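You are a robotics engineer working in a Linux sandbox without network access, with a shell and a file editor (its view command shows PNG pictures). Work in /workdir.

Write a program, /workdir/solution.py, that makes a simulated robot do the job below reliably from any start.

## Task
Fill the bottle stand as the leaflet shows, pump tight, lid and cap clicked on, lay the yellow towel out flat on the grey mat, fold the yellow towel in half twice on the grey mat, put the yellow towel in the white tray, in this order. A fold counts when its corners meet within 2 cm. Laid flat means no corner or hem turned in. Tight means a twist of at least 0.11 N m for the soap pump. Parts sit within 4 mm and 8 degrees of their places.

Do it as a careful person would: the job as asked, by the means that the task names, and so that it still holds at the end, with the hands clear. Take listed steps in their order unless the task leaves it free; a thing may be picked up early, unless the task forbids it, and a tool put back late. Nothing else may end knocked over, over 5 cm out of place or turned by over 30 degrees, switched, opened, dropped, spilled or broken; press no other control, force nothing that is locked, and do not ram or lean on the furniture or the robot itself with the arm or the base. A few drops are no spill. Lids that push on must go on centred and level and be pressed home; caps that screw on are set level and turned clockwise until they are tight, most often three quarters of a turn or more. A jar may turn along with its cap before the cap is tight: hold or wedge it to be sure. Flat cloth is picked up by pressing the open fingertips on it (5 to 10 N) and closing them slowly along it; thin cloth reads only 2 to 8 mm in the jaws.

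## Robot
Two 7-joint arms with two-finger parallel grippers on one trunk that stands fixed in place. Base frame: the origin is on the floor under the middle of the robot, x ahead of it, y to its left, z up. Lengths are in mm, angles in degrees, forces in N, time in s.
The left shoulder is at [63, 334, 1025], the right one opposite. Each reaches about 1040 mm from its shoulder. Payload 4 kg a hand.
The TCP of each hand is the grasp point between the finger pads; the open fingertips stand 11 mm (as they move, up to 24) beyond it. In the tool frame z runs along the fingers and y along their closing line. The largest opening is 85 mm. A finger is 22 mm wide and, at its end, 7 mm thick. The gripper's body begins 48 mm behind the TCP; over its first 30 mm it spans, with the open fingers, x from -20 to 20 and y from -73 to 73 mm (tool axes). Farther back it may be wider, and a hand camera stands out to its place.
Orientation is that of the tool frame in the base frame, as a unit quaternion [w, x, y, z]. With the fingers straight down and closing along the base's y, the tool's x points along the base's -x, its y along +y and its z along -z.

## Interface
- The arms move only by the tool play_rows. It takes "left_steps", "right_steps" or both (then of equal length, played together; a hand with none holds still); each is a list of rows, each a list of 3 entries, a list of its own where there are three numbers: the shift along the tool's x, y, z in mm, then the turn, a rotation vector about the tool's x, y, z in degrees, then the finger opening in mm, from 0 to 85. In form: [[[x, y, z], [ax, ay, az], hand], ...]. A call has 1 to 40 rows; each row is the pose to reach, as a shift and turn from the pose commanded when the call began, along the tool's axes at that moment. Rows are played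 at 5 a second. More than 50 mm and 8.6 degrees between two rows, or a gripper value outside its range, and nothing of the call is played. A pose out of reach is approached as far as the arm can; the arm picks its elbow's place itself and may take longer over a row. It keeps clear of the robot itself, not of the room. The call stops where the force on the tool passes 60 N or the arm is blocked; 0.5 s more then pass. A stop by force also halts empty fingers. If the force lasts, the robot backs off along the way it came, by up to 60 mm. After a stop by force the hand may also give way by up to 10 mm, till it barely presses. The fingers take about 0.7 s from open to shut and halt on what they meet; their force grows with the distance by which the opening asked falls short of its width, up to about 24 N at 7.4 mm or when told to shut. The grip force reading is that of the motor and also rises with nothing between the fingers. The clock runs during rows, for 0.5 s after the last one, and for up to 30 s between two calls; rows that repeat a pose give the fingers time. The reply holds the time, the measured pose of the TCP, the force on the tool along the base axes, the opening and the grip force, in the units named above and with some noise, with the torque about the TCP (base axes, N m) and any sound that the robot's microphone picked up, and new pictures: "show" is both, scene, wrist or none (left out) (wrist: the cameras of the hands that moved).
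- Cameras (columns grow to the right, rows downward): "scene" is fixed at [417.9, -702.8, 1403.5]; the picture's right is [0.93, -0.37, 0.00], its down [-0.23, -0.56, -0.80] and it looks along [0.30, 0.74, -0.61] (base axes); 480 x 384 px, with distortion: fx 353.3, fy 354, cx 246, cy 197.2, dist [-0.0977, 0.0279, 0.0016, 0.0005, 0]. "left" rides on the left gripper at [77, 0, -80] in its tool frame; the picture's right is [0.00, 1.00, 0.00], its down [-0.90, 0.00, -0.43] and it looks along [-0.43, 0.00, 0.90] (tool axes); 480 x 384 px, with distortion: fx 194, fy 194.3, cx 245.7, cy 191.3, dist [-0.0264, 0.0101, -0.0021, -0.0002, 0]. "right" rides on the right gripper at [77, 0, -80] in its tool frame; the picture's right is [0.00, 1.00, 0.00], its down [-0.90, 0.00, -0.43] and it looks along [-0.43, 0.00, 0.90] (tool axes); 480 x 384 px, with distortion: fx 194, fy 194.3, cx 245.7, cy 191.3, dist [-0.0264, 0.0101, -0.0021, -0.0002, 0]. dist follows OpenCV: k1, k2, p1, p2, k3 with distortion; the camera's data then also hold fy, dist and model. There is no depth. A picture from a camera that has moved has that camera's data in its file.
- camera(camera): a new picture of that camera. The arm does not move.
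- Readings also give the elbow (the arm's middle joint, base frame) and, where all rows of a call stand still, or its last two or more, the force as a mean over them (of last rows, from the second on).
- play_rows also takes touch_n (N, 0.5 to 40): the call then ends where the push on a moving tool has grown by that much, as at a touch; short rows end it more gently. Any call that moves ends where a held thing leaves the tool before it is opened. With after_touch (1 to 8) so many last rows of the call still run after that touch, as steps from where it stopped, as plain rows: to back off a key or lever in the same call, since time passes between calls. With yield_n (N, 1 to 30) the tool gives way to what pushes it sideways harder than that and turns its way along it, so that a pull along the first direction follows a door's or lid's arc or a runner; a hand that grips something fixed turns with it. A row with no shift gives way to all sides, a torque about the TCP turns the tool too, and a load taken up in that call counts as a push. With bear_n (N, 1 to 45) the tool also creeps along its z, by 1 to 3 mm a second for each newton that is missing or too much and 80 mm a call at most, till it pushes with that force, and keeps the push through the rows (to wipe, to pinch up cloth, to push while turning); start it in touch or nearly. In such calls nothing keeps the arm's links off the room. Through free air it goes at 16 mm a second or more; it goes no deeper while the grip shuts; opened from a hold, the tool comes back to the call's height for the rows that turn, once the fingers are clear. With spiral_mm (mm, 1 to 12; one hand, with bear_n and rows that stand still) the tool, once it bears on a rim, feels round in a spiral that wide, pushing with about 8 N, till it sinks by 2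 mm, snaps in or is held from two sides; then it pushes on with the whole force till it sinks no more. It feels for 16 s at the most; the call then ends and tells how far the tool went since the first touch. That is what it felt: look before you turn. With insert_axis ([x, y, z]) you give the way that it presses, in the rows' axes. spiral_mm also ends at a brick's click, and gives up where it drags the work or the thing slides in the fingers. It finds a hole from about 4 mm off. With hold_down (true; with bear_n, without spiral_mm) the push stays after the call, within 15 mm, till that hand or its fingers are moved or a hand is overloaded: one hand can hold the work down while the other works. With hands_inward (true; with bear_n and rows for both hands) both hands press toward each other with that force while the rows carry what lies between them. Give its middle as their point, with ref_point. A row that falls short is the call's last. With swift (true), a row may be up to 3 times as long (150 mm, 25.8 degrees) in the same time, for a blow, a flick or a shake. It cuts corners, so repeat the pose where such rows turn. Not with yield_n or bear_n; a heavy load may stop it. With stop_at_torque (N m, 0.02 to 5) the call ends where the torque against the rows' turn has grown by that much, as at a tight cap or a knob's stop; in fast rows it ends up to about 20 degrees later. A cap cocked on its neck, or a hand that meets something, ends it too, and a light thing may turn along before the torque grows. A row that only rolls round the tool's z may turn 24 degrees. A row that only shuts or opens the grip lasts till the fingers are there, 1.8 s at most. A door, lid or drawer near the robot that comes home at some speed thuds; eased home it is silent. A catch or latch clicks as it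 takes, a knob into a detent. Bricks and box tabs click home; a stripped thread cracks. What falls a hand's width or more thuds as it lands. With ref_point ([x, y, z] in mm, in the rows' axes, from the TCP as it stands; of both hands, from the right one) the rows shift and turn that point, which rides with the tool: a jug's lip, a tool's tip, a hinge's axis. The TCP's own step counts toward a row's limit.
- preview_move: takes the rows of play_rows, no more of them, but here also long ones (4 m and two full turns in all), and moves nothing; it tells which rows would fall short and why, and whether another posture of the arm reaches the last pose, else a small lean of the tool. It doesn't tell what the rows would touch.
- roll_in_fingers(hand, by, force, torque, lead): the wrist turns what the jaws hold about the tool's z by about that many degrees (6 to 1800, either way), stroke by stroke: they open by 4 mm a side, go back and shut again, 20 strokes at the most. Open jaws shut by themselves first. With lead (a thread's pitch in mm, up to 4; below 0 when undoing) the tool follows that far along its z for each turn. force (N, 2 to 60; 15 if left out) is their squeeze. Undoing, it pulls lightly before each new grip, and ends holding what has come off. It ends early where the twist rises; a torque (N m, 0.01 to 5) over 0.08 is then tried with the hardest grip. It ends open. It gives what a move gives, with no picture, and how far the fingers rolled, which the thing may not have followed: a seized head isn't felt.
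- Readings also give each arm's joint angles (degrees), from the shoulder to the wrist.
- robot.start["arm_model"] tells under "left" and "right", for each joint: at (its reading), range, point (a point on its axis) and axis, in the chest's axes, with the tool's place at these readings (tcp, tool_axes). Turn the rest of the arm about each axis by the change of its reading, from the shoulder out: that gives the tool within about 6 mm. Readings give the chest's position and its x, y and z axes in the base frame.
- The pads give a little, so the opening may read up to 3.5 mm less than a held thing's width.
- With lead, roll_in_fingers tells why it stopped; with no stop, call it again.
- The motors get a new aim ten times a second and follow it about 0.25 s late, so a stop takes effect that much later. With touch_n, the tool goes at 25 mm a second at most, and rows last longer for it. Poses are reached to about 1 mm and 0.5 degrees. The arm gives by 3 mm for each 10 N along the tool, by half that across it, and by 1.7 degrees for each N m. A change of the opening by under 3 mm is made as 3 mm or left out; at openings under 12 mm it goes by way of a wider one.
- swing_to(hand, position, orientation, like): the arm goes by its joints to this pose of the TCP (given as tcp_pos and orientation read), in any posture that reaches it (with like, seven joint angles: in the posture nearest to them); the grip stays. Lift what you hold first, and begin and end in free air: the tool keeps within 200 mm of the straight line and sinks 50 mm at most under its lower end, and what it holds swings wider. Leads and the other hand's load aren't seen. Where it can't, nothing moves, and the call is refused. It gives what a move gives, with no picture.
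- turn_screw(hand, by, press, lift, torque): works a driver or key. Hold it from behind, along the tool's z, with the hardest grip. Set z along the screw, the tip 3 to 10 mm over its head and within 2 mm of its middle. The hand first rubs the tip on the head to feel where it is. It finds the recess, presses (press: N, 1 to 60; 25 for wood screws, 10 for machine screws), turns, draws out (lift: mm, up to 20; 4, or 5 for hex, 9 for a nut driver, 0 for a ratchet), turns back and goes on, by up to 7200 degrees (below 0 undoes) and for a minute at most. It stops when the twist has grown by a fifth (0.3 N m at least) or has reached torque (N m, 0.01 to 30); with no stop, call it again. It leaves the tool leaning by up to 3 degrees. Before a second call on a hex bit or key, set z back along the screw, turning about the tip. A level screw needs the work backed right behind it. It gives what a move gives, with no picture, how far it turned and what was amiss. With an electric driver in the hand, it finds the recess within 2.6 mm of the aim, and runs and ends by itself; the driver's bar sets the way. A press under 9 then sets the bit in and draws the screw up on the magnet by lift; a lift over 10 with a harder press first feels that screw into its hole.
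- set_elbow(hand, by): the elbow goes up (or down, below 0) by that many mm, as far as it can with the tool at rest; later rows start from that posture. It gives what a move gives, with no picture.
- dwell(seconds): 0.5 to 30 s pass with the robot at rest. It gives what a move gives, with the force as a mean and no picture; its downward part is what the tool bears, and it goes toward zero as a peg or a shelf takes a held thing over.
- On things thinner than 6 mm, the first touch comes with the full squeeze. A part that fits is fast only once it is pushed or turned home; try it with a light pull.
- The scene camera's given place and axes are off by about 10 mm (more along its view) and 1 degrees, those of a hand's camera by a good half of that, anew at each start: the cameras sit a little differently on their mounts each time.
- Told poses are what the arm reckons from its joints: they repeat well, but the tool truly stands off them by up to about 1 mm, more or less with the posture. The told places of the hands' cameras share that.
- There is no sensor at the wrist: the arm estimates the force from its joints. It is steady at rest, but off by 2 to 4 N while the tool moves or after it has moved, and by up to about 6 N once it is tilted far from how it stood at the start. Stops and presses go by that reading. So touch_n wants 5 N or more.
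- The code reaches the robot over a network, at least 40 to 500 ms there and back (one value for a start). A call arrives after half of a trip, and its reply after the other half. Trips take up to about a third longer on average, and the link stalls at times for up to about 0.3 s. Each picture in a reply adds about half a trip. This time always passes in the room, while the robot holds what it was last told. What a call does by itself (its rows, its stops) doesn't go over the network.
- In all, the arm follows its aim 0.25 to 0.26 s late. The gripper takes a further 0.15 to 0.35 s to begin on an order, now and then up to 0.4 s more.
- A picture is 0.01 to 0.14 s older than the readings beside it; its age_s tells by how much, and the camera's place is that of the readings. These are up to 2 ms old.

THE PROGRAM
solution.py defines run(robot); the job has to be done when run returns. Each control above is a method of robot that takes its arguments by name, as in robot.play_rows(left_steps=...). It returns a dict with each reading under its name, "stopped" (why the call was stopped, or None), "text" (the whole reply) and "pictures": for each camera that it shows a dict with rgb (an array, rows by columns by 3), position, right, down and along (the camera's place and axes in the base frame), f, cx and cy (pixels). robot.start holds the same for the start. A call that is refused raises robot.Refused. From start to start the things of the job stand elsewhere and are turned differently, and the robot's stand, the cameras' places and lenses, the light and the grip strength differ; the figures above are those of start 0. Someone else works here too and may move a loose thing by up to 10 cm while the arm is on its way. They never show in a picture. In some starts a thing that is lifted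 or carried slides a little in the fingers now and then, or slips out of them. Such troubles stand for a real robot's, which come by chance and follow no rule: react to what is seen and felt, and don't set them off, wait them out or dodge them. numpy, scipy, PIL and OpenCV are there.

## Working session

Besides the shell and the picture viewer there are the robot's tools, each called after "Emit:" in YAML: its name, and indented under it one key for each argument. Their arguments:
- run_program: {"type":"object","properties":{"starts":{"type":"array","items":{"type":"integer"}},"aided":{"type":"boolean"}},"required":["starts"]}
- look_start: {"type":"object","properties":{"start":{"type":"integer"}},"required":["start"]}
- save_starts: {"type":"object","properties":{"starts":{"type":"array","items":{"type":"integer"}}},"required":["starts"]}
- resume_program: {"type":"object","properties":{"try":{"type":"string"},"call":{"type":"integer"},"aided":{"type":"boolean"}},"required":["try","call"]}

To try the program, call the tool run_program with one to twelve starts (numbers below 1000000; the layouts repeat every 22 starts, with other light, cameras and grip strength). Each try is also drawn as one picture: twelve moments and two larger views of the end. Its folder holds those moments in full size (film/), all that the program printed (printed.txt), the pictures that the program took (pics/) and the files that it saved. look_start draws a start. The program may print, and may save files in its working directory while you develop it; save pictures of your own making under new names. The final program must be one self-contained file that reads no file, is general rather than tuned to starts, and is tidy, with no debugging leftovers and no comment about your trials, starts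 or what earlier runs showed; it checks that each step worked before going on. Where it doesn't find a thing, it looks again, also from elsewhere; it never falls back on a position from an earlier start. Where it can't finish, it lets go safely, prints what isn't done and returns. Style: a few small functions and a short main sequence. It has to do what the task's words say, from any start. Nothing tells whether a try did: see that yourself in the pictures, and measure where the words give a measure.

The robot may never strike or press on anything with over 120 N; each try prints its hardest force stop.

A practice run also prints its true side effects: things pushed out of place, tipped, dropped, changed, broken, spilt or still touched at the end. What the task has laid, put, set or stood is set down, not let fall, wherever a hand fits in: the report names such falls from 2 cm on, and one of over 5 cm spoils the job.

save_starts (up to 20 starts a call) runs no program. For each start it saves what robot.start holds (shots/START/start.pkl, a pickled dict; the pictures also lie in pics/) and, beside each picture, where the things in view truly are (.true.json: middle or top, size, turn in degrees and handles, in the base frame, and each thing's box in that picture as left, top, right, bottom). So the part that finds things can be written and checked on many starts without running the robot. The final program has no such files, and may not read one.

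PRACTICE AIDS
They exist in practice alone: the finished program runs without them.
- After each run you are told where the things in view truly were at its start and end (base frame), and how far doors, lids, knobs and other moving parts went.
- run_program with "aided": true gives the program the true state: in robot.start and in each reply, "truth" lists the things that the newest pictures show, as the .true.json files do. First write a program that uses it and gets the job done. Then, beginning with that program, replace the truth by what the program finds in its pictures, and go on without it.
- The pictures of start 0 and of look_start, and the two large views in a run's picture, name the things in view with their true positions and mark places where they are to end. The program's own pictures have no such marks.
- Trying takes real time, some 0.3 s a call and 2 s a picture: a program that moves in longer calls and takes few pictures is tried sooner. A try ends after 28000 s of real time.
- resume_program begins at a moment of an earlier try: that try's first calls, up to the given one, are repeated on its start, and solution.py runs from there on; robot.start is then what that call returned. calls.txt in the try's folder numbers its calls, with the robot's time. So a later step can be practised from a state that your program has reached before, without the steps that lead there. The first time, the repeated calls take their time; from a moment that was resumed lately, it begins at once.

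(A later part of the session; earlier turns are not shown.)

```bash
cd /workdir && cat dev/m_towel.py
```

```text
# ---------------------------------------------------------------- the towel

HEM_EDGE, PLAIN_EDGE, SIDE = 292.0, 312.0, 302.0
PIXEL, MAP_REACH = 2.0, 640
YELLOW = colour((255, 300), (0.7, 9), (30, 999))
Corner = namedtuple("Corner", "p inward hem score")
Edge = namedtuple("Edge", "ends inward score")
Pinch = namedtuple("Pinch", "point axes opening sweep")
K = dict(drag_inset=36, twist=0, stretch=1, d1=34, k1=4, skew1=3, side1=16, apex1=90, end1=16, open1=24, mode1='retreat', shear=8,
         d2=34, lean2=9, force2=8, k2=-9, along2=72, apex2=100, end2=22, open2=30, mode2='retreat', always=0, keep=1,
         px=42, py=42, phi=45, open3=70, force3=12, drag3=25, least3=9, back=0, sweep3=0, spread3=6, peel=0)


def reddish(rgb):
    return rgb[..., 0] > 135


def crossing(p, way, other, other_way):
    """Where two lines meet."""
    return p + way * np.linalg.lstsq(np.c_[way, -other_way], other - p, rcond=None)[0][0]


class Cloth:
    """The towel's outline as the views show it on a map, and the corners and edges on it."""

    def __init__(self, views, plane, tray):
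        self.plane, grid = plane, plane.grid(MAP_REACH, PIXEL)
        yellow, bright = (np.fmin.reduce([view.votes(grid, test) for view in views]) for test in (YELLOW, reddish))
        self.yellow, unseen = ndimage.binary_opening(yellow > 0), np.isnan(yellow)
        hems = (bright > 0) & (ndimage.distance_transform_edt(~self.yellow) < 8.5) & (abs(tray.local(grid)[..., :2]).max(-1) > 128)
        cloth = cv2.morphologyEx((self.yellow | hems).astype(np.uint8), cv2.MORPH_CLOSE, cv2.getStructuringElement(cv2.MORPH_ELLIPSE, (11, 11)))
        ring = max(cv2.findContours(cloth, cv2.RETR_EXTERNAL, cv2.CHAIN_APPROX_NONE)[0], key=cv2.contourArea, default=None)
        self.area = 0.0 if ring is None else cv2.contourArea(ring) * PIXEL ** 2
        self.whole, self.corners = False, []
        if self.area > 3000:
            columns, rows = ring[:, 0].T
            self.whole = ndimage.binary_dilation(unseen, iterations=2)[rows, columns].mean() < 0.02
            points = grid[np.r_[rows, rows[0]], np.r_[columns, columns[0]]]
            run = np.r_[0, np.cumsum(norm(np.diff(points, axis=0)))]
            self.ring = np.stack([np.interp(np.arange(0, run[-1], PIXEL), run, c) for c in points.T], -1)
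            self.middle = grid[cv2.drawContours(np.zeros_like(cloth), [ring], 0, 1, -1) > 0].mean(0)
            self.corners = sorted(self.find_corners(), key=lambda corner: -corner.score)

    def cells(self, points):
        return tuple(np.clip((self.plane.local(points)[..., :2] + MAP_REACH) / PIXEL, 0, len(self.yellow) - 1).round().astype(int).T)

    def find_corners(self):
        """Bends of the outline; the towel's own corners are square and sharp, with the white hem along one arm."""
        ring = self.ring
        back, ahead = (unit(np.roll(ring, shift, 0) - ring) for shift in (15, -15))
        bend = np.where(np.cross(ahead, back)[:, 2] > 0, (back * ahead).sum(1), -1)
        for k in np.nonzero((bend > -0.7) & (bend == ndimage.maximum_filter1d(bend, 25, mode="wrap")))[0]:
            arms = [ring[(k + side * np.arange(4, 26)) % len(ring)] for side in (1, -1)]
            ways = [unit(arm[11:].mean(0) - arm[:11].mean(0)) for arm in arms]
            p = crossing(arms[0].mean(0), ways[0], arms[1].mean(0), ways[1])
            white = [1 - min(self.yellow[self.cells(arm[6:] + depth * side * cross(UP, way))].mean() for depth in (5, 9, 12))
                     for arm, way, side in zip(arms, ways, (1, -1))]
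            score = 1 - abs(angle_between(*ways) - 90) / 45 - norm(p - ring[k]) / 30 - 0.5 * (1 - abs(white[0] - white[1]))
            yield Corner(p if norm(p - ring[k]) < 12 else ring[k], unit(back[k] + ahead[k]), ways[np.argmax(white)], score)

    def edges(self):
        """Straight stretches of the outline; the towel's own edges run along its stripes or square to them."""
        ring, smooth = self.ring, ndimage.gaussian_filter(self.yellow.astype(np.float32), 1.5)
        slope = (ndimage.sobel(smooth, 0) + 1j * ndimage.sobel(smooth, 1)) * np.exp(1j * np.radians(heading(self.plane.R[:, 0])))
        bends = [norm(ring[:, :2] - p).argmin() for p in cv2.approxPolyDP(ring[:, None, :2].astype(np.float32), 5, True)[:, 0]]
        edges = []
        for first, last in product(bends, repeat=2):
            piece = np.roll(ring, -first, 0)[:(last - first) % len(ring) + 1]
            inward = cross(UP, level(piece[-1] - piece[0]))
            if 175 < norm(piece[-1] - piece[0]) < 340 and abs((piece - piece[0]) @ inward).max() < 17:
                stripes = slope[self.cells(piece[8:-8] + np.arange(9, 26, 2)[:, None, None] * inward)] * np.exp(-1j * np.radians(heading(inward)))
                square = (abs(stripes) ** 2 * np.cos(4 * np.angle(stripes))).sum() / ((abs(stripes) ** 2).sum() + 10)
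                corners = [next((corner for corner in self.corners if norm(corner.p - p) < 18), Corner(p, 0, 0, 0)) for p in piece[[0, -1]]]
                ends = np.array([corner.p for corner in corners])
                edges.append(Edge(ends, inward, min(1, norm(ends[1] - ends[0]) / SIDE) + 0.6 * (square - 1) + 0.3 * sum(max(0, c.score) for c in corners)))
        return [edge for edge in edges if edge.score > 0.35 and not any(other.score > edge.score and other.inward @ edge.inward > 0.9 for other in edges)]

    def length(self, first, second):
        """The length that the towel's edge has between two of its corners."""
        way = unit(second.p - first.p)
        return HEM_EDGE if abs(first.hem @ way) + abs(second.hem @ way) > 1 else PLAIN_EDGE

    def bounds(self, quad):
        """The four corners of the outline, whose sides should run about as those of the given ones do."""
        quad, lines = quad + self.middle - quad.mean(0), []
        for k in range(4):
            side = frame((quad[k - 1] + quad[k]) / 2, heading(quad[k] - quad[k - 1]))
            along, across, _ = side.local(self.ring).T
            near = (abs(along) < 0.4 * norm(quad[k] - quad[k - 1])) & (abs(across) < 50)
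            slope, offset = np.polyfit(along[near], across[near], 1) if near.sum() > 10 else (0, 0)
            lines.append((side.at(0, offset), side.R @ (1, slope, 0)))
        return np.array([crossing(*lines[k], *lines[(k + 1) % 4]) for k in range(4)])

    def flat(self):
        """The four corners in turn if the towel lies out to its full size, else None."""
        corners = sorted(self.corners[:4], key=lambda corner: heading(corner.p - self.middle))
        if len(corners) < 4 or min(corner.score for corner in corners) < 0.2:
            return None
        short = [self.length(corners[k - 1], corners[k]) - norm(corners[k].p - corners[k - 1].p) for k in range(4)]
        skew = norm(corners[0].p - corners[2].p) - norm(corners[1].p - corners[3].p)
        log('FLAT', np.array(short), skew, self.area / HEM_EDGE / PLAIN_EDGE)
        if max(short) < 16 and abs(skew) < 45 and self.area > 0.95 * HEM_EDGE * PLAIN_EDGE:
            return np.array([corner.p for corner in corners])
        return None


def tips_at(point, R, opening=0):
    """The place of the TCP that has the fingertips astride a point, their lowest edge at its height."""
    return point - tip_length(opening) * R[:, 2] + 9 * np.clip(8 * R[2, 0], -1, 1) * R[:, 0] + abs(R[2, 1]) * opening / 2 * UP


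def pinch_at(hand, point, azimuth, opening=44, sweep=0 * UP, slant=0):
    """A pinch with the camera toward the azimuth that leans that way as little as the arm's reach allows."""
    for tilt in sorted(range(-40, 57, 4), key=abs):
        R = lean(heading(sweep), slant) @ aim(azimuth, tilt)
        if min(hand.ease(tips_at(point + rise * UP, R), R, 38) for rise in (0, 30)) > 0.2:
            break
    return Pinch(point, R, opening, sweep)


def pinch_across(hand, point, inward, side, opening=44, slant=0):
    """A pinch in which one finger pins the cloth at the point while the other, lower by the slant, sweeps its edge up against it."""
    return pinch_at(hand, point - opening / 2 * inward, heading(inward) + side, opening, opening / 2 * inward, slant)


def held_way(hand, steps, tilt=0):
    """Poses of the tool that take pinched cloth through points, each with the camera's azimuth there."""
    way = []
    for point, azimuth in steps:
        R = hand.within_reach(point + 30 * UP, aim(azimuth, tilt))
        way.append((tips_at(point, R), R))
    return way


def arc(start, end, apex):
    """Points on the way of an edge that is folded over."""
    return [start + (end - start) * share + rise * apex * UP
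            for share, rise in ((0.1, 0.5), (0.35, 1), (0.6, 1), (0.88, 0.5), (1, 0))]


def halved(quad):
    """The corners that bound a cloth once its first two are laid on the other two; those come first."""
    a, b, c, d = quad
    return np.array([d, c, (b + c) / 2, (a + d) / 2])


def descent(end, way, length, drag, back=0):
    """Points on the way of hanging cloth that is laid down backward, drawn taut and set down a little forward again."""
    return [end + (length * ahead + drag * rest - back * past) * way + (length * rise + 7) * UP for ahead, rest, past, rise in (
        (1, 1, 0, 1.07), (0.7, 0.8, 0, 0.87), (0.4, 0.55, 0.2, 0.66), (0.16, 0.35, 0.5, 0.38), (0.03, 0.25, 1.5, 0.14), (0, 0, 0.3, 0.03), (0, 0, 0, 0))]


def hung_way(hand, pinch, down, twist):
    """Poses of the tool that lift pinched cloth clear, turn it and lay it down along a descent."""
    start, azimuth = pinch.point + pinch.sweep, heading(pinch.axes[:, 0])
    steps = [(start + (down[0] - start) * (share, share, share ** 0.6), share) for share in (0.15, 0.4, 0.7, 1)] + [(p, 1) for p in down]
    return held_way(hand, [(p, azimuth + share * twist) for p, share in steps])


class Laundry:
    """The towel and its tray. A plan is {hand: (pinch, way)}."""

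    def __init__(self, rig, mat, things):
        self.rig, self.mat, self.top = rig, mat, mat.p[2]
        self.side = np.sign(mat.local(things[0].p)[1])
        self.spot = frame(mat.p + 24 * level(rig.other(rig.nearest(mat.p)).shoulder - mat.p), heading(mat.R[:, 0]))
        self.where = mat.at(150, -260 * self.side)
        self.tray = Thing("white tray", [(block((-115, 115), (-115, 115), (21, 25)), WHITE)], sides=4)
        self.walls = Body([Solid(block((111, 115), (-115, 115), (0, 25)) @ turn(a * UP)) for a in range(0, 360, 90)])
        self.obstacles = [*things, self.walls, leaflet(mat.at(200, 205 * self.side), mat.R)]
        for hand in rig.hands:
            outward = np.sign(hand.shoulder[1]) * max(15, np.sign(hand.shoulder[1]) * hand.bearing(mat.p) + 25)
            hand.rest = hand.shoulder + 400 * toward(outward) + 10 * UP, aim(outward, 10)
        self.find_tray()

    def stow(self, *hands):
        for hand in hands:
            if norm(hand.p - hand.rest[0]) > 20:
                self.rig.fly(hand, *hand.rest, 85, self.top + 190)

    def views(self, target, above=330):
        hand = self.rig.nearest(target)
        self.stow(self.rig.other(hand))
        return [look(hand, target, hand.bearing(target) + side, 70, above, self.top + HEADROOM) for side in (-30, 30)]

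    def see(self, height=3, above=330):
        """The towel, from where it was last, else from other places."""
        places = [self.mat.at(0, 0), self.mat.at(100, -330 * self.side), self.mat.at(-100, -350 * self.side), self.mat.at(200, 0)]
        for place in places + places:
            self.cloth = Cloth(self.views(self.where, above), frame(self.mat.p + height * UP, heading(self.mat.R[:, 0])), self.tray)
            self.where, above = at_height(self.cloth.middle, self.top) if self.cloth.area > 3000 else place, 360
            if self.cloth.whole:
                self.note(self.cloth)
                return self.cloth
        raise Trouble("the towel is not to be seen")

    def close_corner(self, hand, corner, height=3):
        """A corner of the outline as a close view shows it."""
        view = look(hand, corner, hand.bearing(corner), 15, 210, self.top + 105)
        cloth = Cloth([view], frame(self.mat.p + height * UP, heading(self.mat.R[:, 0])), self.tray)
        if cloth.area < 3000 or norm(cloth.ring - corner).min() > 30:
            raise Trouble("the towel has moved")
        nearest = min((found.p for found in cloth.corners if norm(found.p - corner) < 20), key=lambda p: norm(p - corner), default=corner)
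        self.mark(corner, nearest)
        return nearest

    # Handling

    def rate(self, plan):
        """How well the arms can follow a plan: 1 is with ease, under 0 not at all."""
        poses = {hand: [(tips_at(at_height(pinch.point, self.top + 3), pinch.axes, pinch.opening), pinch.axes), *way] for hand, (pinch, way) in plan.items()}
        scores = [4 * hand.ease(p, R, 25) for hand in plan for p, R in poses[hand]]
        if min(scores) > 0:
            for hand, (pinch, _) in plan.items():
                points = np.concatenate([hand_points(p, R, pinch.opening) for p, R in poses[hand]])
                scores += [(body.gap(points) - 4) / 20 for body in self.obstacles]
            for pair in zip(*poses.values()) if len(plan) > 1 else []:
                scores.append((cdist(*(hand.spine(*pose) for hand, pose in zip(plan, pair))).min() - 115) / 60)
                scores.append((cdist(*(hand_points(*pose, 44) for pose in pair)).min() - 30) / 60)
        tilt = max(angle_between(R[:, 2], -UP) for hand in plan for _, R in (poses[hand][0], poses[hand][-1]))
        return min(scores) if min(scores) <= 0 else min(0.4, *scores) * (1 - tilt / 100)

    def slide_fingers(self, hand, opening, sweep, force, wait):
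        """Presses the fingertips on the cloth for some rows, then shuts or opens them while the hand shifts."""
        shares = [0] * wait + ([0.22, 0.44, 0.66, 1, 1, 1, 1] if sweep.any() or abs(opening - hand.opening) > 50 else [1, 1])
        self.rig.play({hand: [(hand.p + swept * sweep, hand.R, hand.opening + share * (opening - hand.opening)) for share, swept in zip(shares, [0] + shares)]},
                      bear_n=force, insert_axis=(-UP @ hand.R).tolist())

    def pinch(self, plan, force=8, height=3):
        """Presses the open fingers on the cloth, shuts them and lifts a little; tells what each hand holds."""
        rig = self.rig
        self.stow(*(hand for hand in rig.hands if hand not in plan or len(plan) > 1 and norm(hand.p - plan[rig.other(hand)][0].point) < 350))
        for hand, ((point, R, opening, _), _) in plan.items():
            rig.fly(hand, tips_at(point + 45 * UP, R, opening), R, opening, self.top + 170)
        rig.follow({hand: [(tips_at(point + height * UP, R, opening), R, None)] for hand, ((point, R, opening, _), _) in plan.items()}, step=15)
        for hand, (pinch, _) in plan.items():
            self.slide_fingers(hand, 0, pinch.sweep, force, int(3 + height / 5))
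        rig.play({hand: [(hand.p + lift * UP, hand.R, 0) for lift in (8, 16, 16)] for hand in plan})
        log('PINCH', {hand.name: float(hand.read("width")) for hand in plan}); self.phase('pinched')
< truncated lines 242-276 >
... abs(side) == 90
            held, azimuth = np.array([K['d1'] if across else 26, aside - np.sign(aside) * (16 if across else 26), 0]), heading(edge.inward) + side
            pinch = pinch_across(hand, start.place(held), edge.inward, side) if across else pinch_at(hand, start.place(held), azimuth)
            plan = {hand: (pinch, held_way(hand, [(p + turn(share * twist * UP) @ start.R @ held, azimuth + share * twist) for p, share in steps]))}
            return plan if self.rate(plan) > 0 else None

        for sides in sorted(product((90, -90, 45, -45, 135, -135, 0, 180), repeat=2), key=lambda sides: abs(np.abs(sides) - 90).sum() + 0.1 * (sides[1] - sides[0])):
            if part(0, sides[0]) and part(1, sides[1]) and self.rate({**part(0, sides[0]), **part(1, sides[1])}) > 0:
                return {**part(0, sides[0]), **part(1, sides[1])}
        return None

    def drag_plan(self, corner, hand, aside, deeper, peel):
        """Draws the towel by a corner across the mat, lifting it clear first where it lies in the way."""
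        end, way = self.spot.at(-122, 122 * self.side), self.spot.R @ unit([1, -self.side, 0])
        point, twist = corner.p + (K['drag_inset'] + deeper) * corner.inward, wrap(heading(way) - heading(corner.inward))
        pinch = pinch_across(hand, point + 14 * corner.inward, corner.inward, aside, 56) if peel else pinch_at(hand, point, hand.bearing(point) + aside, 48)
        if (point - end) @ way < 250 or abs(twist) > 80:
            return {hand: (pinch, hung_way(hand, pinch, descent(end, way, 390, 0), 0))}
        steps = [(point + 30 * UP, 0), (point + (end - point) * 0.4 + 105 * UP, 7), (end + 8 * way + 45 * UP, 11), (end - 8 * way + 25 * UP, 11), (end + 9 * UP, 11)]
        return {hand: (pinch, held_way(hand, [(p, heading(pinch.axes[:, 0]) + turned) for p, turned in steps]))}

    def choices(self, cloth, peel):
        """Ways to open the towel out: their worth, the places that they take hold of, and how to plan them."""
        on_mat = abs(self.mat.local(cloth.middle)[:2]).max() < 230
        for edge, azimuth in product(cloth.edges() if on_mat else [], range(0, 360, 90)):
            way = self.spot.R @ toward(azimuth)
            twist, first = angle_between(way, edge.inward), cross(UP, unit(way + edge.inward))
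            hands = sorted(self.rig.hands, key=lambda hand: -hand.shoulder @ first)
            if twist < 140:
                yield 1 + edge.score - twist / 600 + 0.1 * way @ self.spot.R[:, 0], edge.ends, partial(self.lay_plan, edge, way, hands)
        for corner, hand, aside, deeper in product(cloth.corners, self.rig.hands, (0, 45, -45, 90, -90), (0, 12, 24, 36)):
            toward_mat = 0 if on_mat else 0.4 * corner.inward @ self.spot.R @ unit([1, -self.side, 0])
            worth = corner.score + toward_mat - abs(aside) / 600 - deeper / 150 - norm(corner.p - hand.shoulder) / 4000
            yield worth, [corner.p], partial(self.drag_plan, corner, hand, aside, deeper, False)
            if peel and abs(aside) == 90 and not deeper:
                yield worth + 0.4, [corner.p], partial(self.drag_plan, corner, hand, aside, deeper, True)

    def lay(self, plan):
        """Lifts the pinched edge, draws it taut, lets it stop swinging and lays the towel down."""
        self.carry({hand: way[:3] for hand, (_, way) in plan.items()})
        first, second = plan
        apart, slack = level(first.p - second.p), np.clip(PLAIN_EDGE - 30 - norm(first.p - second.p), 0, 50) * K['stretch']
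        stop = self.rig.play(self.rig.tracks({first: [(first.p + slack / 2 * apart, None, 0)] + [(None, None, 0)] * 4,
                                              second: [(second.p - slack / 2 * apart, None, 0)] + [(None, None, 0)] * 4}, 3.0, 7.0), touch_n=5)
        log('STRETCH', slack, bool(stop), [(hand.p - way[2][0]).round().tolist() for hand, (_, way) in plan.items()], [hand.read("ft_force").tolist() for hand in plan])
        self.carry({hand: [(p + ((hand.p - way[2][0]) @ apart) * apart, R) for p, R in way[3:]] for hand, (_, way) in plan.items()})

    def flatten(self, liked=()):
        """Lays the towel out on the mat till all of it is seen to lie flat there; gives its corners."""
        spurned, laid, area, stuck = [], False, 0, bool(len(liked))
        for _ in range(24):
            cloth = self.see()
            quad = cloth.flat()
            if quad is not None and abs(self.mat.local(quad)[:, :2]).max() < 192 and (laid or not K['always']):
                return quad
            if area and cloth.area < min(area + 4000, 70000):
                spurned, stuck = spurned[-4:] + ends, True

            def rank(choice):
                return sum(0.5 * (norm(p - q) < 45) * sign for p in choice[1] for sign, places in ((1, spurned), (-1, liked)) for q in places) - choice[0]

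            for worth, places, make in sorted(self.choices(cloth, stuck), key=rank):
                plan = make()
                if plan and self.rate(plan) > 0:
                    break
            else:
                raise Trouble("no corner of the towel is within reach")
            log('PLAN', 'lay' if len(plan) > 1 else 'drag', worth, self.rate(plan), [p[:2].round().tolist() for p in places],
                [(h.name, round(heading(pinch.axes[:, 0])), bool(pinch.sweep.any()), way[-1][0].round().tolist()) for h, (pinch, way) in plan.items()])
            area, ends = 0, [at_height(way[-1][0], self.top) for _, way in plan.values()]
            try:
                missed = [pinch.point for (pinch, _), width in zip(plan.values(), self.pinch(plan)) if width < 2]
                spurned = spurned + [min(places, key=lambda p: norm(p - point)) for point in missed] if missed else []
                if not missed:
                    self.where, laid, area, liked = self.spot.p, len(plan) > 1, cloth.area, ()
                    self.lay(plan) if laid else self.carry({hand: way for hand, (_, way) in plan.items()})
            except Trouble as trouble:
                log('TROUBLE', trouble)
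            self.release(plan, 44)
        raise Trouble("the towel does not lie flat")

    # Folding

    def fold_plans(self, hand, start, end, depth, spring, apex, tilt=0):
        """Ways for a hand to pinch across the edge at the start and to lay that edge down at the end."""
        way = level(end - start)
        for side in 90, -90:
            pinch = pinch_across(hand, start + depth * way, way, side, 44, tilt)
            yield pinch, held_way(hand, [(p, heading(way) + side) for p in arc(start + depth * way, end - spring * way, apex)],
                                  K['keep'] * np.degrees(np.arcsin(pinch.axes[2, 0])))

    def first_fold(self, quad, shear=0 * UP):
        """The best plan that lays the first two corners on the other two, and its worth."""
        a, b, c, d = quad
        inset, way = K['side1'] * level(b - a), level(c + d - a - b)
        plans = [dict(zip(self.rig.hands, pair)) for pair in product(*(
            list(self.fold_plans(hand, start + side * inset, end + side * inset + shear + K['end1'] * UP, K['d1'],
                                 K['d1'] - K['k1'] + K['skew1'] * side * np.sign(shear @ inset), K['apex1']))
            for hand, start, end, side in zip(self.rig.hands, (a, b), (d, c), (1, -1))))]
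        return max(((self.rate(plan) * (1.2 + 0.2 * way @ self.spot.R[:, 0]), plan) for plan in plans), key=itemgetter(0))

    def second_fold(self, half):
        """The best plan that lays the first corner of the halved towel on the second, and its worth, the way to the tray counted."""
        a, b, c, d = half
        inset, onward = K['along2'] * level(c + d - a - b), self.best_lift(halved(half[[0, 3, 2, 1]]), self.tray)[0]
        plans = [{hand: part} for hand in self.rig.hands
                 for part in self.fold_plans(hand, a + inset, b + inset + K['end2'] * UP, K['d2'], K['d2'] - K['k2'], K['apex2'], K['lean2'])]
        return max(((self.rate(plan) + min(onward, 0.2) + 0.05 * level(b - a) @ level(self.mat.p - self.tray.p), plan)
                    for plan in plans), key=itemgetter(0))

    def fold(self, plan, least, opening, mode, height=3, force=8):
        pinch = next(iter(plan.values()))[0]
        log('PLAN fold', self.rate(plan), heading(pinch.sweep), [(h.name, round(heading(p.axes[:, 0])), round(angle_between(p.axes[:, 2], -UP)), round(angle_between(w[-1][1][:, 2], -UP))) for h, (p, w) in plan.items()])
        if self.rate(plan) < -0.1:
            raise Trouble("the towel does not lie within reach")
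        try:
            if self.pinch(plan, force, height).min() < least:
                raise Trouble("the fingers missed a layer of the towel")
            self.carry({hand: way for hand, (_, way) in plan.items()})
        finally:
            self.release(plan, opening, level(pinch.sweep), mode)

    def fold_once(self, quad):
        """Folds the flat towel with both hands; gives the corners that should now bound it, the next to be moved first."""
        quad = max((np.roll(quad[::step], k, 0) for k, step in product(range(4), (1, -1))), key=lambda turned: self.first_fold(turned)[0])
        for k in 3, 2, 0, 1:
            quad[k] = self.close_corner(self.rig.hands[k in (1, 2)], quad[k])
        half = max((halved(quad), halved(quad)[[1, 0, 3, 2]]), key=lambda turned: self.second_fold(turned)[0])
        self.fold(self.first_fold(quad, K['shear'] * level(half[1] - half[0]))[1], 2, K['open1'], K['mode1'])
        self.where = half.mean(0)
        return half

    def fold_twice(self, half):
        """Folds the halved towel with one hand; gives the corners that should now bound it, the towel's own first."""
        hand, = self.second_fold(half)[1]
        self.stow(self.rig.other(hand))
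        half = np.array([self.close_corner(hand, p, 8) for p in half[1::-1]][::-1] + [*half[2:]])
        self.fold(self.second_fold(half)[1], 5.9, K['open2'], K['mode2'], 6, K['force2'])
        quarter = halved(half[[0, 3, 2, 1]])
        self.where = quarter.mean(0)
        return quarter

    def unfold(self, quarter):
        """Takes the upper layers by their free edge and lays the towel out halved; gives where its own corners should be."""
        inward, plans = level(quarter[3] - quarter[0]), []
        for hand, side, azimuth in product(self.rig.hands, (90, -90), range(0, 360, 90)):
            way, pinch = self.spot.R @ toward(azimuth), pinch_across(hand, quarter[:2].mean(0) + 42 * inward, inward, side, 50, K['peel'])
            twist = wrap(heading(way) - heading(inward))
            plan, own = {hand: (pinch, hung_way(hand, pinch, descent(self.spot.p - 115 * way, way, 265, 20), twist))}, turn(twist * UP) @ level(quarter[0] - quarter[1])
            plans.append((self.rate(plan) - 0.1 * own @ self.spot.R[:, 0] - abs(twist) / 3000, plan, [self.spot.p + 75 * own + end * way for end in (-145, 145)]))
        worth, plan, corners = max(plans, key=itemgetter(0))
        log('PLAN unfold', worth, self.rate(plan), [h.name for h in plan], [c[:2].round().tolist() for c in corners])
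        try:
            if self.pinch(plan, 6, 16).min() < 2:
                raise Trouble("the fingers missed the towel")
            self.carry({hand: way for hand, (_, way) in plan.items()})
        finally:
            self.release(plan, 44)
        self.where = self.spot.p
        return corners

    def lifts(self, quarter, tray):
        """Plans that take the folded towel near its own corners and lay it in the tray."""
        to_spine, to_crease = level(quarter[3] - quarter[0]), level(quarter[1] - quarter[0])
        point, closing = quarter[0] + K['px'] * to_spine + K['py'] * to_crease, np.array([to_spine, to_crease]).T @ toward(K['phi'])[:2]
        pinches = [(hand, pinch_at(hand, point, heading(closing) + side, K['open3'], K['sweep3'] * (K['open3'] / 2 - 7) * closing))
                   for hand, side in product(self.rig.hands, (90, -90))]
        for (hand, pinch), azimuth in product(pinches, range(0, 360, 90)):
            point = pinch.point + pinch.sweep
            inward, length, twist = level(quarter[2] - point), norm(quarter[2] - point), wrap(heading(tray.R[:, 0]) + azimuth - heading(to_spine))
            end = at_height(tray.p, self.top + 10) + turn(twist * UP) @ (point - quarter.mean(0))
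            down = descent(end, turn(twist * UP) @ inward, length, K['drag3'], K['back'])
            lifted, top = point + 0.6 * length * inward + (length + 60) * UP, at_height(down[0], self.top + length + 60)
            steps = [(point + 15 * inward + 60 * UP, 0), (lifted, 0), *((lifted + (top - lifted) * s, s) for s in (0.25, 0.5, 0.75, 1, 1, 1)), *((p, 1) for p in down)]
            yield abs(twist), {hand: (pinch, held_way(hand, [(p, heading(pinch.axes[:, 0]) + share * twist) for p, share in steps]))}

    def best_lift(self, quarter, tray):
        return max(((self.rate(plan) - twist / 500, plan) for twist, plan in self.lifts(quarter, tray)), key=itemgetter(0))

    def find_tray(self):
        for target in (self.mat.at(-80, -350 * self.side), self.mat.at(80, -420 * self.side), self.mat.at(-80, -520 * self.side)):
            views = self.views(target)
            if find(self.tray, views, frame(target, 0).grid(400, 6.0), [(R, self.top - MAT_THICKNESS) for R, _ in self.tray.rests(0)], [],
                    [10, 10, 0.01, 0.01, 0.01, 5], (10, 4, 2)) > 0.3:
                self.walls.p, self.walls.R = self.tray.p, self.tray.R
                return self.tray
        raise Trouble("the white tray is not to be seen")

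    def put_away(self, quarter, tray):
        """Lays the folded towel in the tray; gives the corners that should now bound it."""
        hand, = self.best_lift(quarter, tray)[1]
        self.stow(self.rig.other(hand))
        quarter = np.array([self.close_corner(hand, quarter[0], 14), *quarter[1:]])
        worth, plan = self.best_lift(quarter, tray)
        (hand, (pinch, way)), = plan.items()
        twist = heading(way[-1][1][:, 0]) - heading(pinch.axes[:, 0])
        log('PLAN tray', worth, self.rate(plan), hand.name, round(heading(pinch.axes[:, 0])), round(angle_between(pinch.axes[:, 2], -UP)), round(wrap(twist)), way[-1][0].round().tolist())
        try:
            if self.pinch(plan, K['force3'], 20).min() < K['least3']:
                raise Trouble("the fingers missed a layer of the towel")
            self.carry({hand: way})
        finally:
            self.phase('carried')
            self.rig.play(self.rig.tracks({hand: [(at_height(hand.p, min(hand.p[2], self.top + 45)), None, None)]}, 28.0, 7.0))
            self.slide_fingers(hand, pinch.opening, -hand.R @ pinch.axes.T @ pinch.sweep, K['spread3'], 5)
            self.withdraw(plan)
        self.where = at_height(tray.p, self.top)
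        return self.where + (quarter - quarter.mean(0)) @ turn(twist * UP).T

    def note(self, cloth):
        pass

    def phase(self, tag):
        pass

    def mark(self, far, near):
        pass
```

```bash
cd /workdir && cat dev/xt.py dev/x14.py dev/devlog.py tools/build.sh; cat tools/fa.py
```

```text
def run(robot):
    robot = Spy(robot); rig = robot.rig = Rig(robot)
    try: job(robot, rig)
    except TimeoutError: log('TIME')
    except Exception: log(traceback.format_exc())

def begin(robot, rig):
    for h in rig.hands: rig.swing(h, *h.rest)
    mat, views = find_mat(rig), []
    for hand in reversed(rig.hands):
        if norm(hand.shoulder - mat.p) < 900:
            views += calibrate(hand, mat); rig.fly(hand, *hand.rest, 85, mat.p[2] + 190)
            log('MAT', mat.p, heading(mat.R[:, 0]), hand.mount.round(2).tolist(), hand.gain.round(2).tolist())
    return mat, Bench(rig, mat, views)

def bottles(robot, rig, B, parts=None):
    B.survey()
    for part in parts or (B.jar, B.gargle, B.soap): B.bring(part)
    try: B.tighten()
    except Trouble as e: log('TROUBLE', e); B.let_go()
    for part in () if parts else (B.lid, B.cap):
        B.click(part); B.inspect(part)

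def tc(robot): return np.array(robot.T['yellow towel']['own_corners'])

def towel_trials(robot, rig, W, choose, until):
    P = {}
    def note(cloth):
        c = tc(robot); log('SEEN', robot.n, robot.T['yellow towel']['lies_open'], f'{cloth.area / 292 / 312:.2f}', c[:, :2].astype(int).tolist(),
                           [(round(float(k.score), 2), int(norm(c[:, :2] - k.p[:2]).min())) for k in cloth.corners[:5]])
    def phase(tag):
        if K.get('phase') == 'fold' and tag != 'opened': robot.camera(camera='scene'); P[tag] = tc(robot)
    def mark(far, near):
        c = tc(robot); q = c[norm(c - far).argmin()]; m = np.array(robot.T['yellow towel']['centre'])
        s = np.sign(W.mat.local(q) - W.mat.local(m))[:2]
        log('MARK', robot.n, int(far[2] - 744), (((far - q) @ W.mat.R)[:2] * s).round().astype(int).tolist(), (((near - q) @ W.mat.R)[:2] * s).round().astype(int).tolist(), s.astype(int).tolist())
    def check():
        if rig.reply['time_s'] > until: raise TimeoutError
    W.phase = phase; W.mark = mark; W.note = lambda cloth: (note(cloth), K.get('phase') == 'flat' and check())
    rnd = np.random.RandomState(START); trial = move = 0
    spread = lambda c: int(norm(c[:, None, :2] - c[None, :, :2]).max())
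    def local(origin, x, y):
        F = frame(at_height(origin, 744), heading(x)); s = np.sign(F.R[:, 1] @ y)
        return lambda p: (F.local(np.asarray(p)) * (1, s, 1)).round().astype(int)
    stack = lambda c, q: local(c[0], q[0] + q[1] - q[2] - q[3], q[0] - q[1])
    def dump(tag, L, order, states, **more):
        log(tag, json.dumps(dict(n=robot.n, t=rig.reply['time_s'], **more, **{k: L(c[order]).tolist() for k, c in states.items()})))
    liked, folded = (), None
    def corner_views(q, oblique):
        hand = rig.nearest(q[0]); W.stow(rig.other(hand)); n = []
        look(hand, q[0], hand.bearing(q[0]), 10, 170, W.top + 70 + 35 * (not oblique)); n.append(robot.n)
        if oblique:
            with suppress(Trouble): look(hand, q[0], heading(q[2] - q[0]), 165, 125, W.top + 42); n.append(robot.n)
        return n
    while True:
        trial += 1
        pick = choose(rnd, trial); K.update(pick); log('TRIAL', trial, rig.reply['time_s'], pick)
        try:
            K['phase'] = 'flat'
            for again in range(3 if folded is not None else 0):
                with suppress(Trouble): liked = W.unfold(folded)
                cloth = W.see(8)
                if cloth.area > 0.33 * 292 * 312 or not len(liked) == 0: break
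            folded = None
            K['phase'] = 'flat'; quad = W.flatten(liked); liked = (); c0 = tc(robot); K['phase'] = 'fold'; P.clear()
            want = W.fold_once(quad)
            half = W.see(8).bounds(want); c1 = tc(robot)
            L = local(want[:2].mean(0), want[0] + want[1] - want[2] - want[3], want[1] - want[0])
            l0 = L(c0); fix = sorted(np.argsort(l0[:, 0])[2:], key=lambda k: l0[k, 1]); mov = sorted(np.argsort(l0[:, 0])[:2], key=lambda k: l0[k, 1])
            dump('F1', L, fix + mov, dict(before=c0, **P, after=c1), v=pick['v1'], seen=L(half)[:, :2].tolist(), want=L(want)[:, :2].tolist(), ids=[int(k) for k in mov])
            liked = half[:2]
            if norm(c1[mov] - c1[fix]).max() > 45: continue
            for again in range(3):
                P.clear()
                try: want = W.fold_twice(half); break
                except Trouble as e:
                    log('TROUBLE', e); half = W.see(8).bounds(half); c1 = tc(robot)
            else: continue
            quarter = W.see(14, 280).bounds(want); c2 = tc(robot)
            L = local(want[0], want[0] + want[1] - want[2] - want[3], want[0] - want[1])
            k = int(L(c1[fix[1]])[0] > L(c1[fix[0]])[0]); order = [fix[k], mov[k], mov[1 - k], fix[1 - k]]
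            dump('F2', L, order, dict(before=c1, **P, after=c2), v=pick['v2'], spread=spread(c2), seen=L(quarter)[:, :2].tolist(), want=L(want)[:, :2].tolist(),
                 quad=quarter.round().tolist(), order_=[int(k) for k in order], top=robot.T['yellow towel']['top_z'], pics=corner_views(quarter, False))
            liked, folded, there = (), quarter, False
            for _ in range(K['moves']):
                if spread(c2) > 42: break
                check(); name, lift = next_lift(rnd, move); K.update(lift); move += 1; P.clear()
                goal = frame(W.mat.at(-20, -20 * W.side), heading(W.mat.R[:, 0])) if there else W.tray
                L0 = stack(c2[order], quarter); before = L0(c2[order]); ok = True
                try: want = W.put_away(quarter, goal); there = not there
                except Trouble as e: log('TROUBLE', e); want = quarter; ok = False
                folded = quarter = W.see(14, 280).bounds(want); s0, c2 = spread(c2), tc(robot)
                dump('F3', stack(c2[order], quarter), order, dict(after=c2, **{k: c for k, c in P.items() if k != 'pinched'}), v=name, ok=ok, spread=[s0, spread(c2)], before=before.tolist(),
                     pinched=L0(P['pinched'][order]).tolist() if 'pinched' in P else None, off=goal.local(np.array(robot.T['yellow towel']['centre']))[:2].round().tolist(), there=there,
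                     top=robot.T['yellow towel']['top_z'], size=norm(quarter - np.roll(quarter, 1, 0)).round().tolist(), quad=quarter.round().tolist(), order_=[int(k) for k in order],
                     pics=corner_views(quarter, True) if there else [])
                if norm(quarter - np.roll(quarter, 1, 0)).max() > 200: break
        except Trouble as e:
            log('TROUBLE', e)
            if 'flat' in str(e) or 'seen' in str(e) or 'corner' in str(e): break

V1 = dict(A=dict(shear=8, skew1=3), B=dict(shear=11, skew1=5))
V2 = dict(A=dict(end2=22, open2=30, mode2='retreat', lean2=9, force2=12, along2=72, k2=-8, apex2=100),
          B=dict(end2=24, open2=44, mode2='up', lean2=14, force2=8, along2=72, k2=-12, apex2=100),
          C=dict(end2=22, open2=30, mode2='retreat', lean2=14, force2=12, along2=62, k2=-8, apex2=128))
LIFTS = dict(c=(42, 42, 45, 70), C=(50, 50, 45, 85), k=(36, 36, 45, 58), f=(48, 28, 0, 70), F=(58, 40, 0, 85))
TOWELS = (0, 8, 3, 14, 16, 5, 21, 2, 7, 13, 18, 10, 1, 4, 6, 9, 11, 12, 15, 17, 19, 20, 27, 40)
def choose(r, trial):
    k = TOWELS.index(START) + trial; a, b = 'AB'[k % 2], 'ABC'[k % 3]
    return {**V1[a], **V2[b], 'v1': a, 'v2': b, 'moves': 4, 'peel': (0, -8)[k // 2 % 2]}
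def next_lift(r, move):
    k = TOWELS.index(START); name = 'cfCkF'[(k + move) % 5]; back, sweep, hard = r.randint(2, size=3)
    return f'{name}{back}{sweep}{hard}', dict(zip(('px', 'py', 'phi', 'open3'), LIFTS[name]), back=14 * back, sweep3=int(sweep), force3=(9, 18)[hard], spread3=(6, 14)[hard])

def job(robot, rig):
    mat, B = begin(robot, rig)
    towel_trials(robot, rig, Laundry(rig, mat, [B.stand]), choose, 760)


# ---- development aids
import os, time, pickle, json, re, traceback
START = int(re.search(r'start(\d+)', os.getcwd()).group(1)) if re.search(r'start(\d+)', os.getcwd()) else -1
_LOG = open('log.txt', 'a') if START >= 0 else None
np.set_printoptions(precision=1, suppress=True, linewidth=200)
def log(*a):
    print(*[round(float(x), 2) if isinstance(x, (float, np.floating)) else x for x in a], file=_LOG, flush=True)
class Spy:
    def __init__(s, robot):
        s._r = robot; s.start = robot.start; s.Refused = robot.Refused; s.n = 0; s.t0 = time.time(); s.last = robot.start; s.truth = robot.start.get('truth'); s.T = {}; s.rig = None
        s.note(s.truth)
    def note(s, truth):
        for t in truth or []: s.T.setdefault(t['name'], {}).update(t)
    def __getattr__(s, name):
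        def call(**kw):
            try:
                r = getattr(s._r, name)(**kw)
            except s.Refused as e:
                log('REFUSED', name, e); raise
            s.n += 1
            if 'time_s' in r: s.last = r
            if r.get('truth') is not None: s.truth = r['truth']; s.note(s.truth)
            hs = [h for h in ('left', 'right') if h + '_steps' in kw or kw.get('hand') == h]
            o = {k: (v if not isinstance(v, list) else np.round(v, 2).tolist()) for k, v in kw.items() if not k.endswith('_steps')}
            msg = f"#{s.n} t={r.get('time_s')} rt={time.time()-s.t0:.0f} {name} {o}"
            if 'time_s' in r:
                for h in hs:
                    msg += f" | {h[0]} n={len(kw.get(h+'_steps',[]))} p={r[h+'_tcp_pos']} w={r[h+'_width']} gf={r[h+'_grip_force']} F={r[h+'_ft_force']} Tz={r[h+'_torque'][2]} q={np.round(r[h+'_joint angles']).astype(int).tolist()}"
            extra = [l for l in r['text'].split('\n') if not re.match(r'(left_|right_|chest|time_s|taken|left joints allow|right joints allow)', l)]
            log(msg, *(['>>', *extra] if extra else []))
            for cam, pic in r['pictures'].items():
                os.makedirs('v', exist_ok=True)
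                h = getattr(s.rig, cam, None)
                pickle.dump({'cam': cam, 'pic': pic, 'state': {k: v for k, v in s.last.items() if k not in ('pictures', 'arm_model', 'truth')}, 'truth': r.get('truth'),
                             'mount': h and h.mount, 'gain': h and h.gain}, open(f'v/{s.n:03d}_{cam}.pkl', 'wb'))
            return r
        return call
    def thing(s, name, key='centre'):
        return next((t for t in s.truth if t['name'] == name and key in t), None)
def report(robot, bench, tag, things=None):
    for t in things or bench.things:
        k = robot.T.get(t.name)
        if k is None or t.p is None: log('TRUTH', tag, t.name, 'missing', t.p, k); continue
        q = t.local(t.points()); c = t.place((q.min(0) + q.max(0)) / 2)
        log('TRUTH', tag, t.name, 'err', c - k['centre'], 'yaw', wrap(heading(t.R[:, 0]) - k['yaw'] - 90), 'true', k['centre'], k['yaw'], k['tilt'])
cd /workdir; x=$1; cat dev/m_geometry.py dev/m_motion.py dev/m_view.py dev/m_things.py dev/m_stand.py $(ls dev/m_towel.py dev/m_main.py 2>/dev/null) dev/devlog.py dev/xt.py dev/$x.py > solution.py; python3 -m py_compile solution.py && wc -l solution.py
import sys,json,glob,numpy as np
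run=sys.argv[1]; tags=sys.argv[2].split(',')
f=lambda c:str(np.asarray(c).round().astype(int).tolist()).replace(' ','')
R={}
for p in glob.glob(f'/workdir/runs/{run}_start*/log.txt'):
    st=p.split('start')[1].split('/')[0]; w=held=''
    for l in open(p):
        if l.startswith('PINCH'): w='/'.join(x.split(': ')[1] for x in l.strip()[7:-1].split(', '))
        if l[:3] in ('F1 ','F2 ','F3 '): R.setdefault(l[:2],[]).append((json.loads(l[3:]),st,w))
for tag in tags:
    for d,st,w in sorted(R.get(tag,[]),key=lambda r:(r[0]['v'],r[1],r[0]['n'])):
        b,a=np.array(d['before']),np.array(d['after']); h=f"{d['v']} {st}:{d['n']} w{w}"
        if tag=='F1': print(h,'len',f([b[1,1]-b[0,1],b[3,1]-b[2,1],b[0,0]-b[2,0],b[1,0]-b[3,0]]),'res',f(a[2:]-a[:2]),'fix',f((a-b)[:2,:2]))
        if tag=='F2': print(h,'S',d['spread'],'pre',f([b[1]-b[0],b[2]-b[3]])[:],'res',f(a[1:]-a[0]),'base',f((a-b)[0,:2]),'seen',f(d['seen']))
        if tag=='F3': print(h,'' if d['ok'] else 'MISS',d['spread'],f((b[1:]-b[0])[:,:2]),'d',f(((a[1:]-a[0])-(b[1:]-b[0]))[:,:2]),'z',f(a[:,2]),'off',f(d['off']),'top',int(d['top']-744),f(d['size']))
```

```bash
cd /workdir && sed -n 240,280p dev/m_towel.py; cat tools/tw.py
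```

```text
        rig.play({hand: [(hand.p + lift * UP, hand.R, 0) for lift in (8, 16, 16)] for hand in plan})
        log('PINCH', {hand.name: float(hand.read("width")) for hand in plan}); self.phase('pinched')
        return np.array([hand.read("width") for hand in plan])

    def carry(self, ways):
        self.rig.follow({hand: [(p, R, 0) for p, R in way] for hand, way in ways.items()}, step=28)
        log('HELD', {hand.name: (float(hand.read("width")), hand.read("ft_force").tolist()) for hand in ways})
        if min(hand.read("width") for hand in ways) < 1.5:
            raise Trouble("the towel has slipped out of the fingers")

    def release(self, hands, opening, away=0 * UP, mode='retreat'):
        """Opens the fingers, low over the table, and draws them off the cloth."""
        drop = min(hand.p[2] for hand in hands) - self.top - 70
        if drop > 0:
            self.rig.play(self.rig.tracks({hand: [(hand.p - drop * UP, None, None)] for hand in hands}, 28.0, 7.0))
        self.phase('carried')
        self.rig.play({hand: [(hand.p + abs(hand.R[2, 1]) * opening / 2 * UP, hand.R, opening)] * 5 for hand in hands})
        self.withdraw(hands, away * (mode == 'retreat'))

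    def withdraw(self, hands, away=0 * UP):
        with suppress(OutOfReach):
            self.rig.follow({hand: [(p, hand.within_reach(p, hand.R), None) for p in (
                hand.p + 15 * away + 2 * UP, hand.p + 35 * away + 7 * UP, hand.p + 45 * away + 35 * UP, hand.p + 45 * away + 70 * UP)]
                for hand in hands})

    # Laying out

    def lay_plan(self, edge, way, hands):
        """Lifts the towel by both ends of an edge and lays it down so that it reaches out that way from the hands."""
        start, twist = frame(edge.ends.mean(0), heading(edge.inward)), wrap(heading(way) - heading(edge.inward))
        down = descent(self.spot.p - SIDE / 2 * way, way, SIDE - 30, 30)
        steps = [(start.p + (down[0] - start.p) * (0.25, 0.25, 0.4), 0.2), (start.p + (down[0] - start.p) * (0.6, 0.6, 0.8), 0.6),
                 *((p, 1) for p in down)]

        @lru_cache(None)
        def part(number, side):
            hand, aside, across = hands[number], start.local(edge.ends[number])[1], abs(side) == 90
            held, azimuth = np.array([K['d1'] if across else 26, aside - np.sign(aside) * (16 if across else 26), 0]), heading(edge.inward) + side
            pinch = pinch_across(hand, start.place(held), edge.inward, side) if across else pinch_at(hand, start.place(held), azimuth)
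            plan = {hand: (pinch, held_way(hand, [(p + turn(share * twist * UP) @ start.R @ held, azimuth + share * twist) for p, share in steps]))}
            return plan if self.rate(plan) > 0 else None
import sys, re, json
run = sys.argv[1]
for st in sys.argv[2:]:
    out = []
    for l in open(f'/workdir/runs/{run}_start{st}/log.txt'):
        w = l.split()
        if not w: continue
        if w[0] == 'TRIAL': out.append(f'\n T{w[1]}@{float(w[2]):.0f}')
        elif w[0] == 'SEEN': out.append(f'[{w[1]}:{w[2]}]')
        elif w[0] == 'PLAN' and w[1] in ('lay','drag','fold','tray'): out.append(w[1][0].upper())
        elif w[0] == 'PINCH': out.append('(' + ','.join(re.findall(r'[\d.]+', l)) + ')')
        elif w[0] == 'TROUBLE': out.append('!' + ' '.join(w[1:])[-18:] + '!')
        elif w[0][:6] == 'UNFOLD': out.append('U' + w[0][-1] + ''.join(w[1:3]).replace('.0',''))
        elif w[0] in ('F1', 'F2', 'F3'):
            d = json.loads(l[3:]); out.append(f"{w[0]}{d.get('v','')}={d.get('spread','')}".replace(' ', ''))
        elif w[0].startswith('Traceback'): out.append('CRASH')
    print('==', st, ' '.join(out).replace('] ',']').replace(' (','(').replace(' [','['))
```

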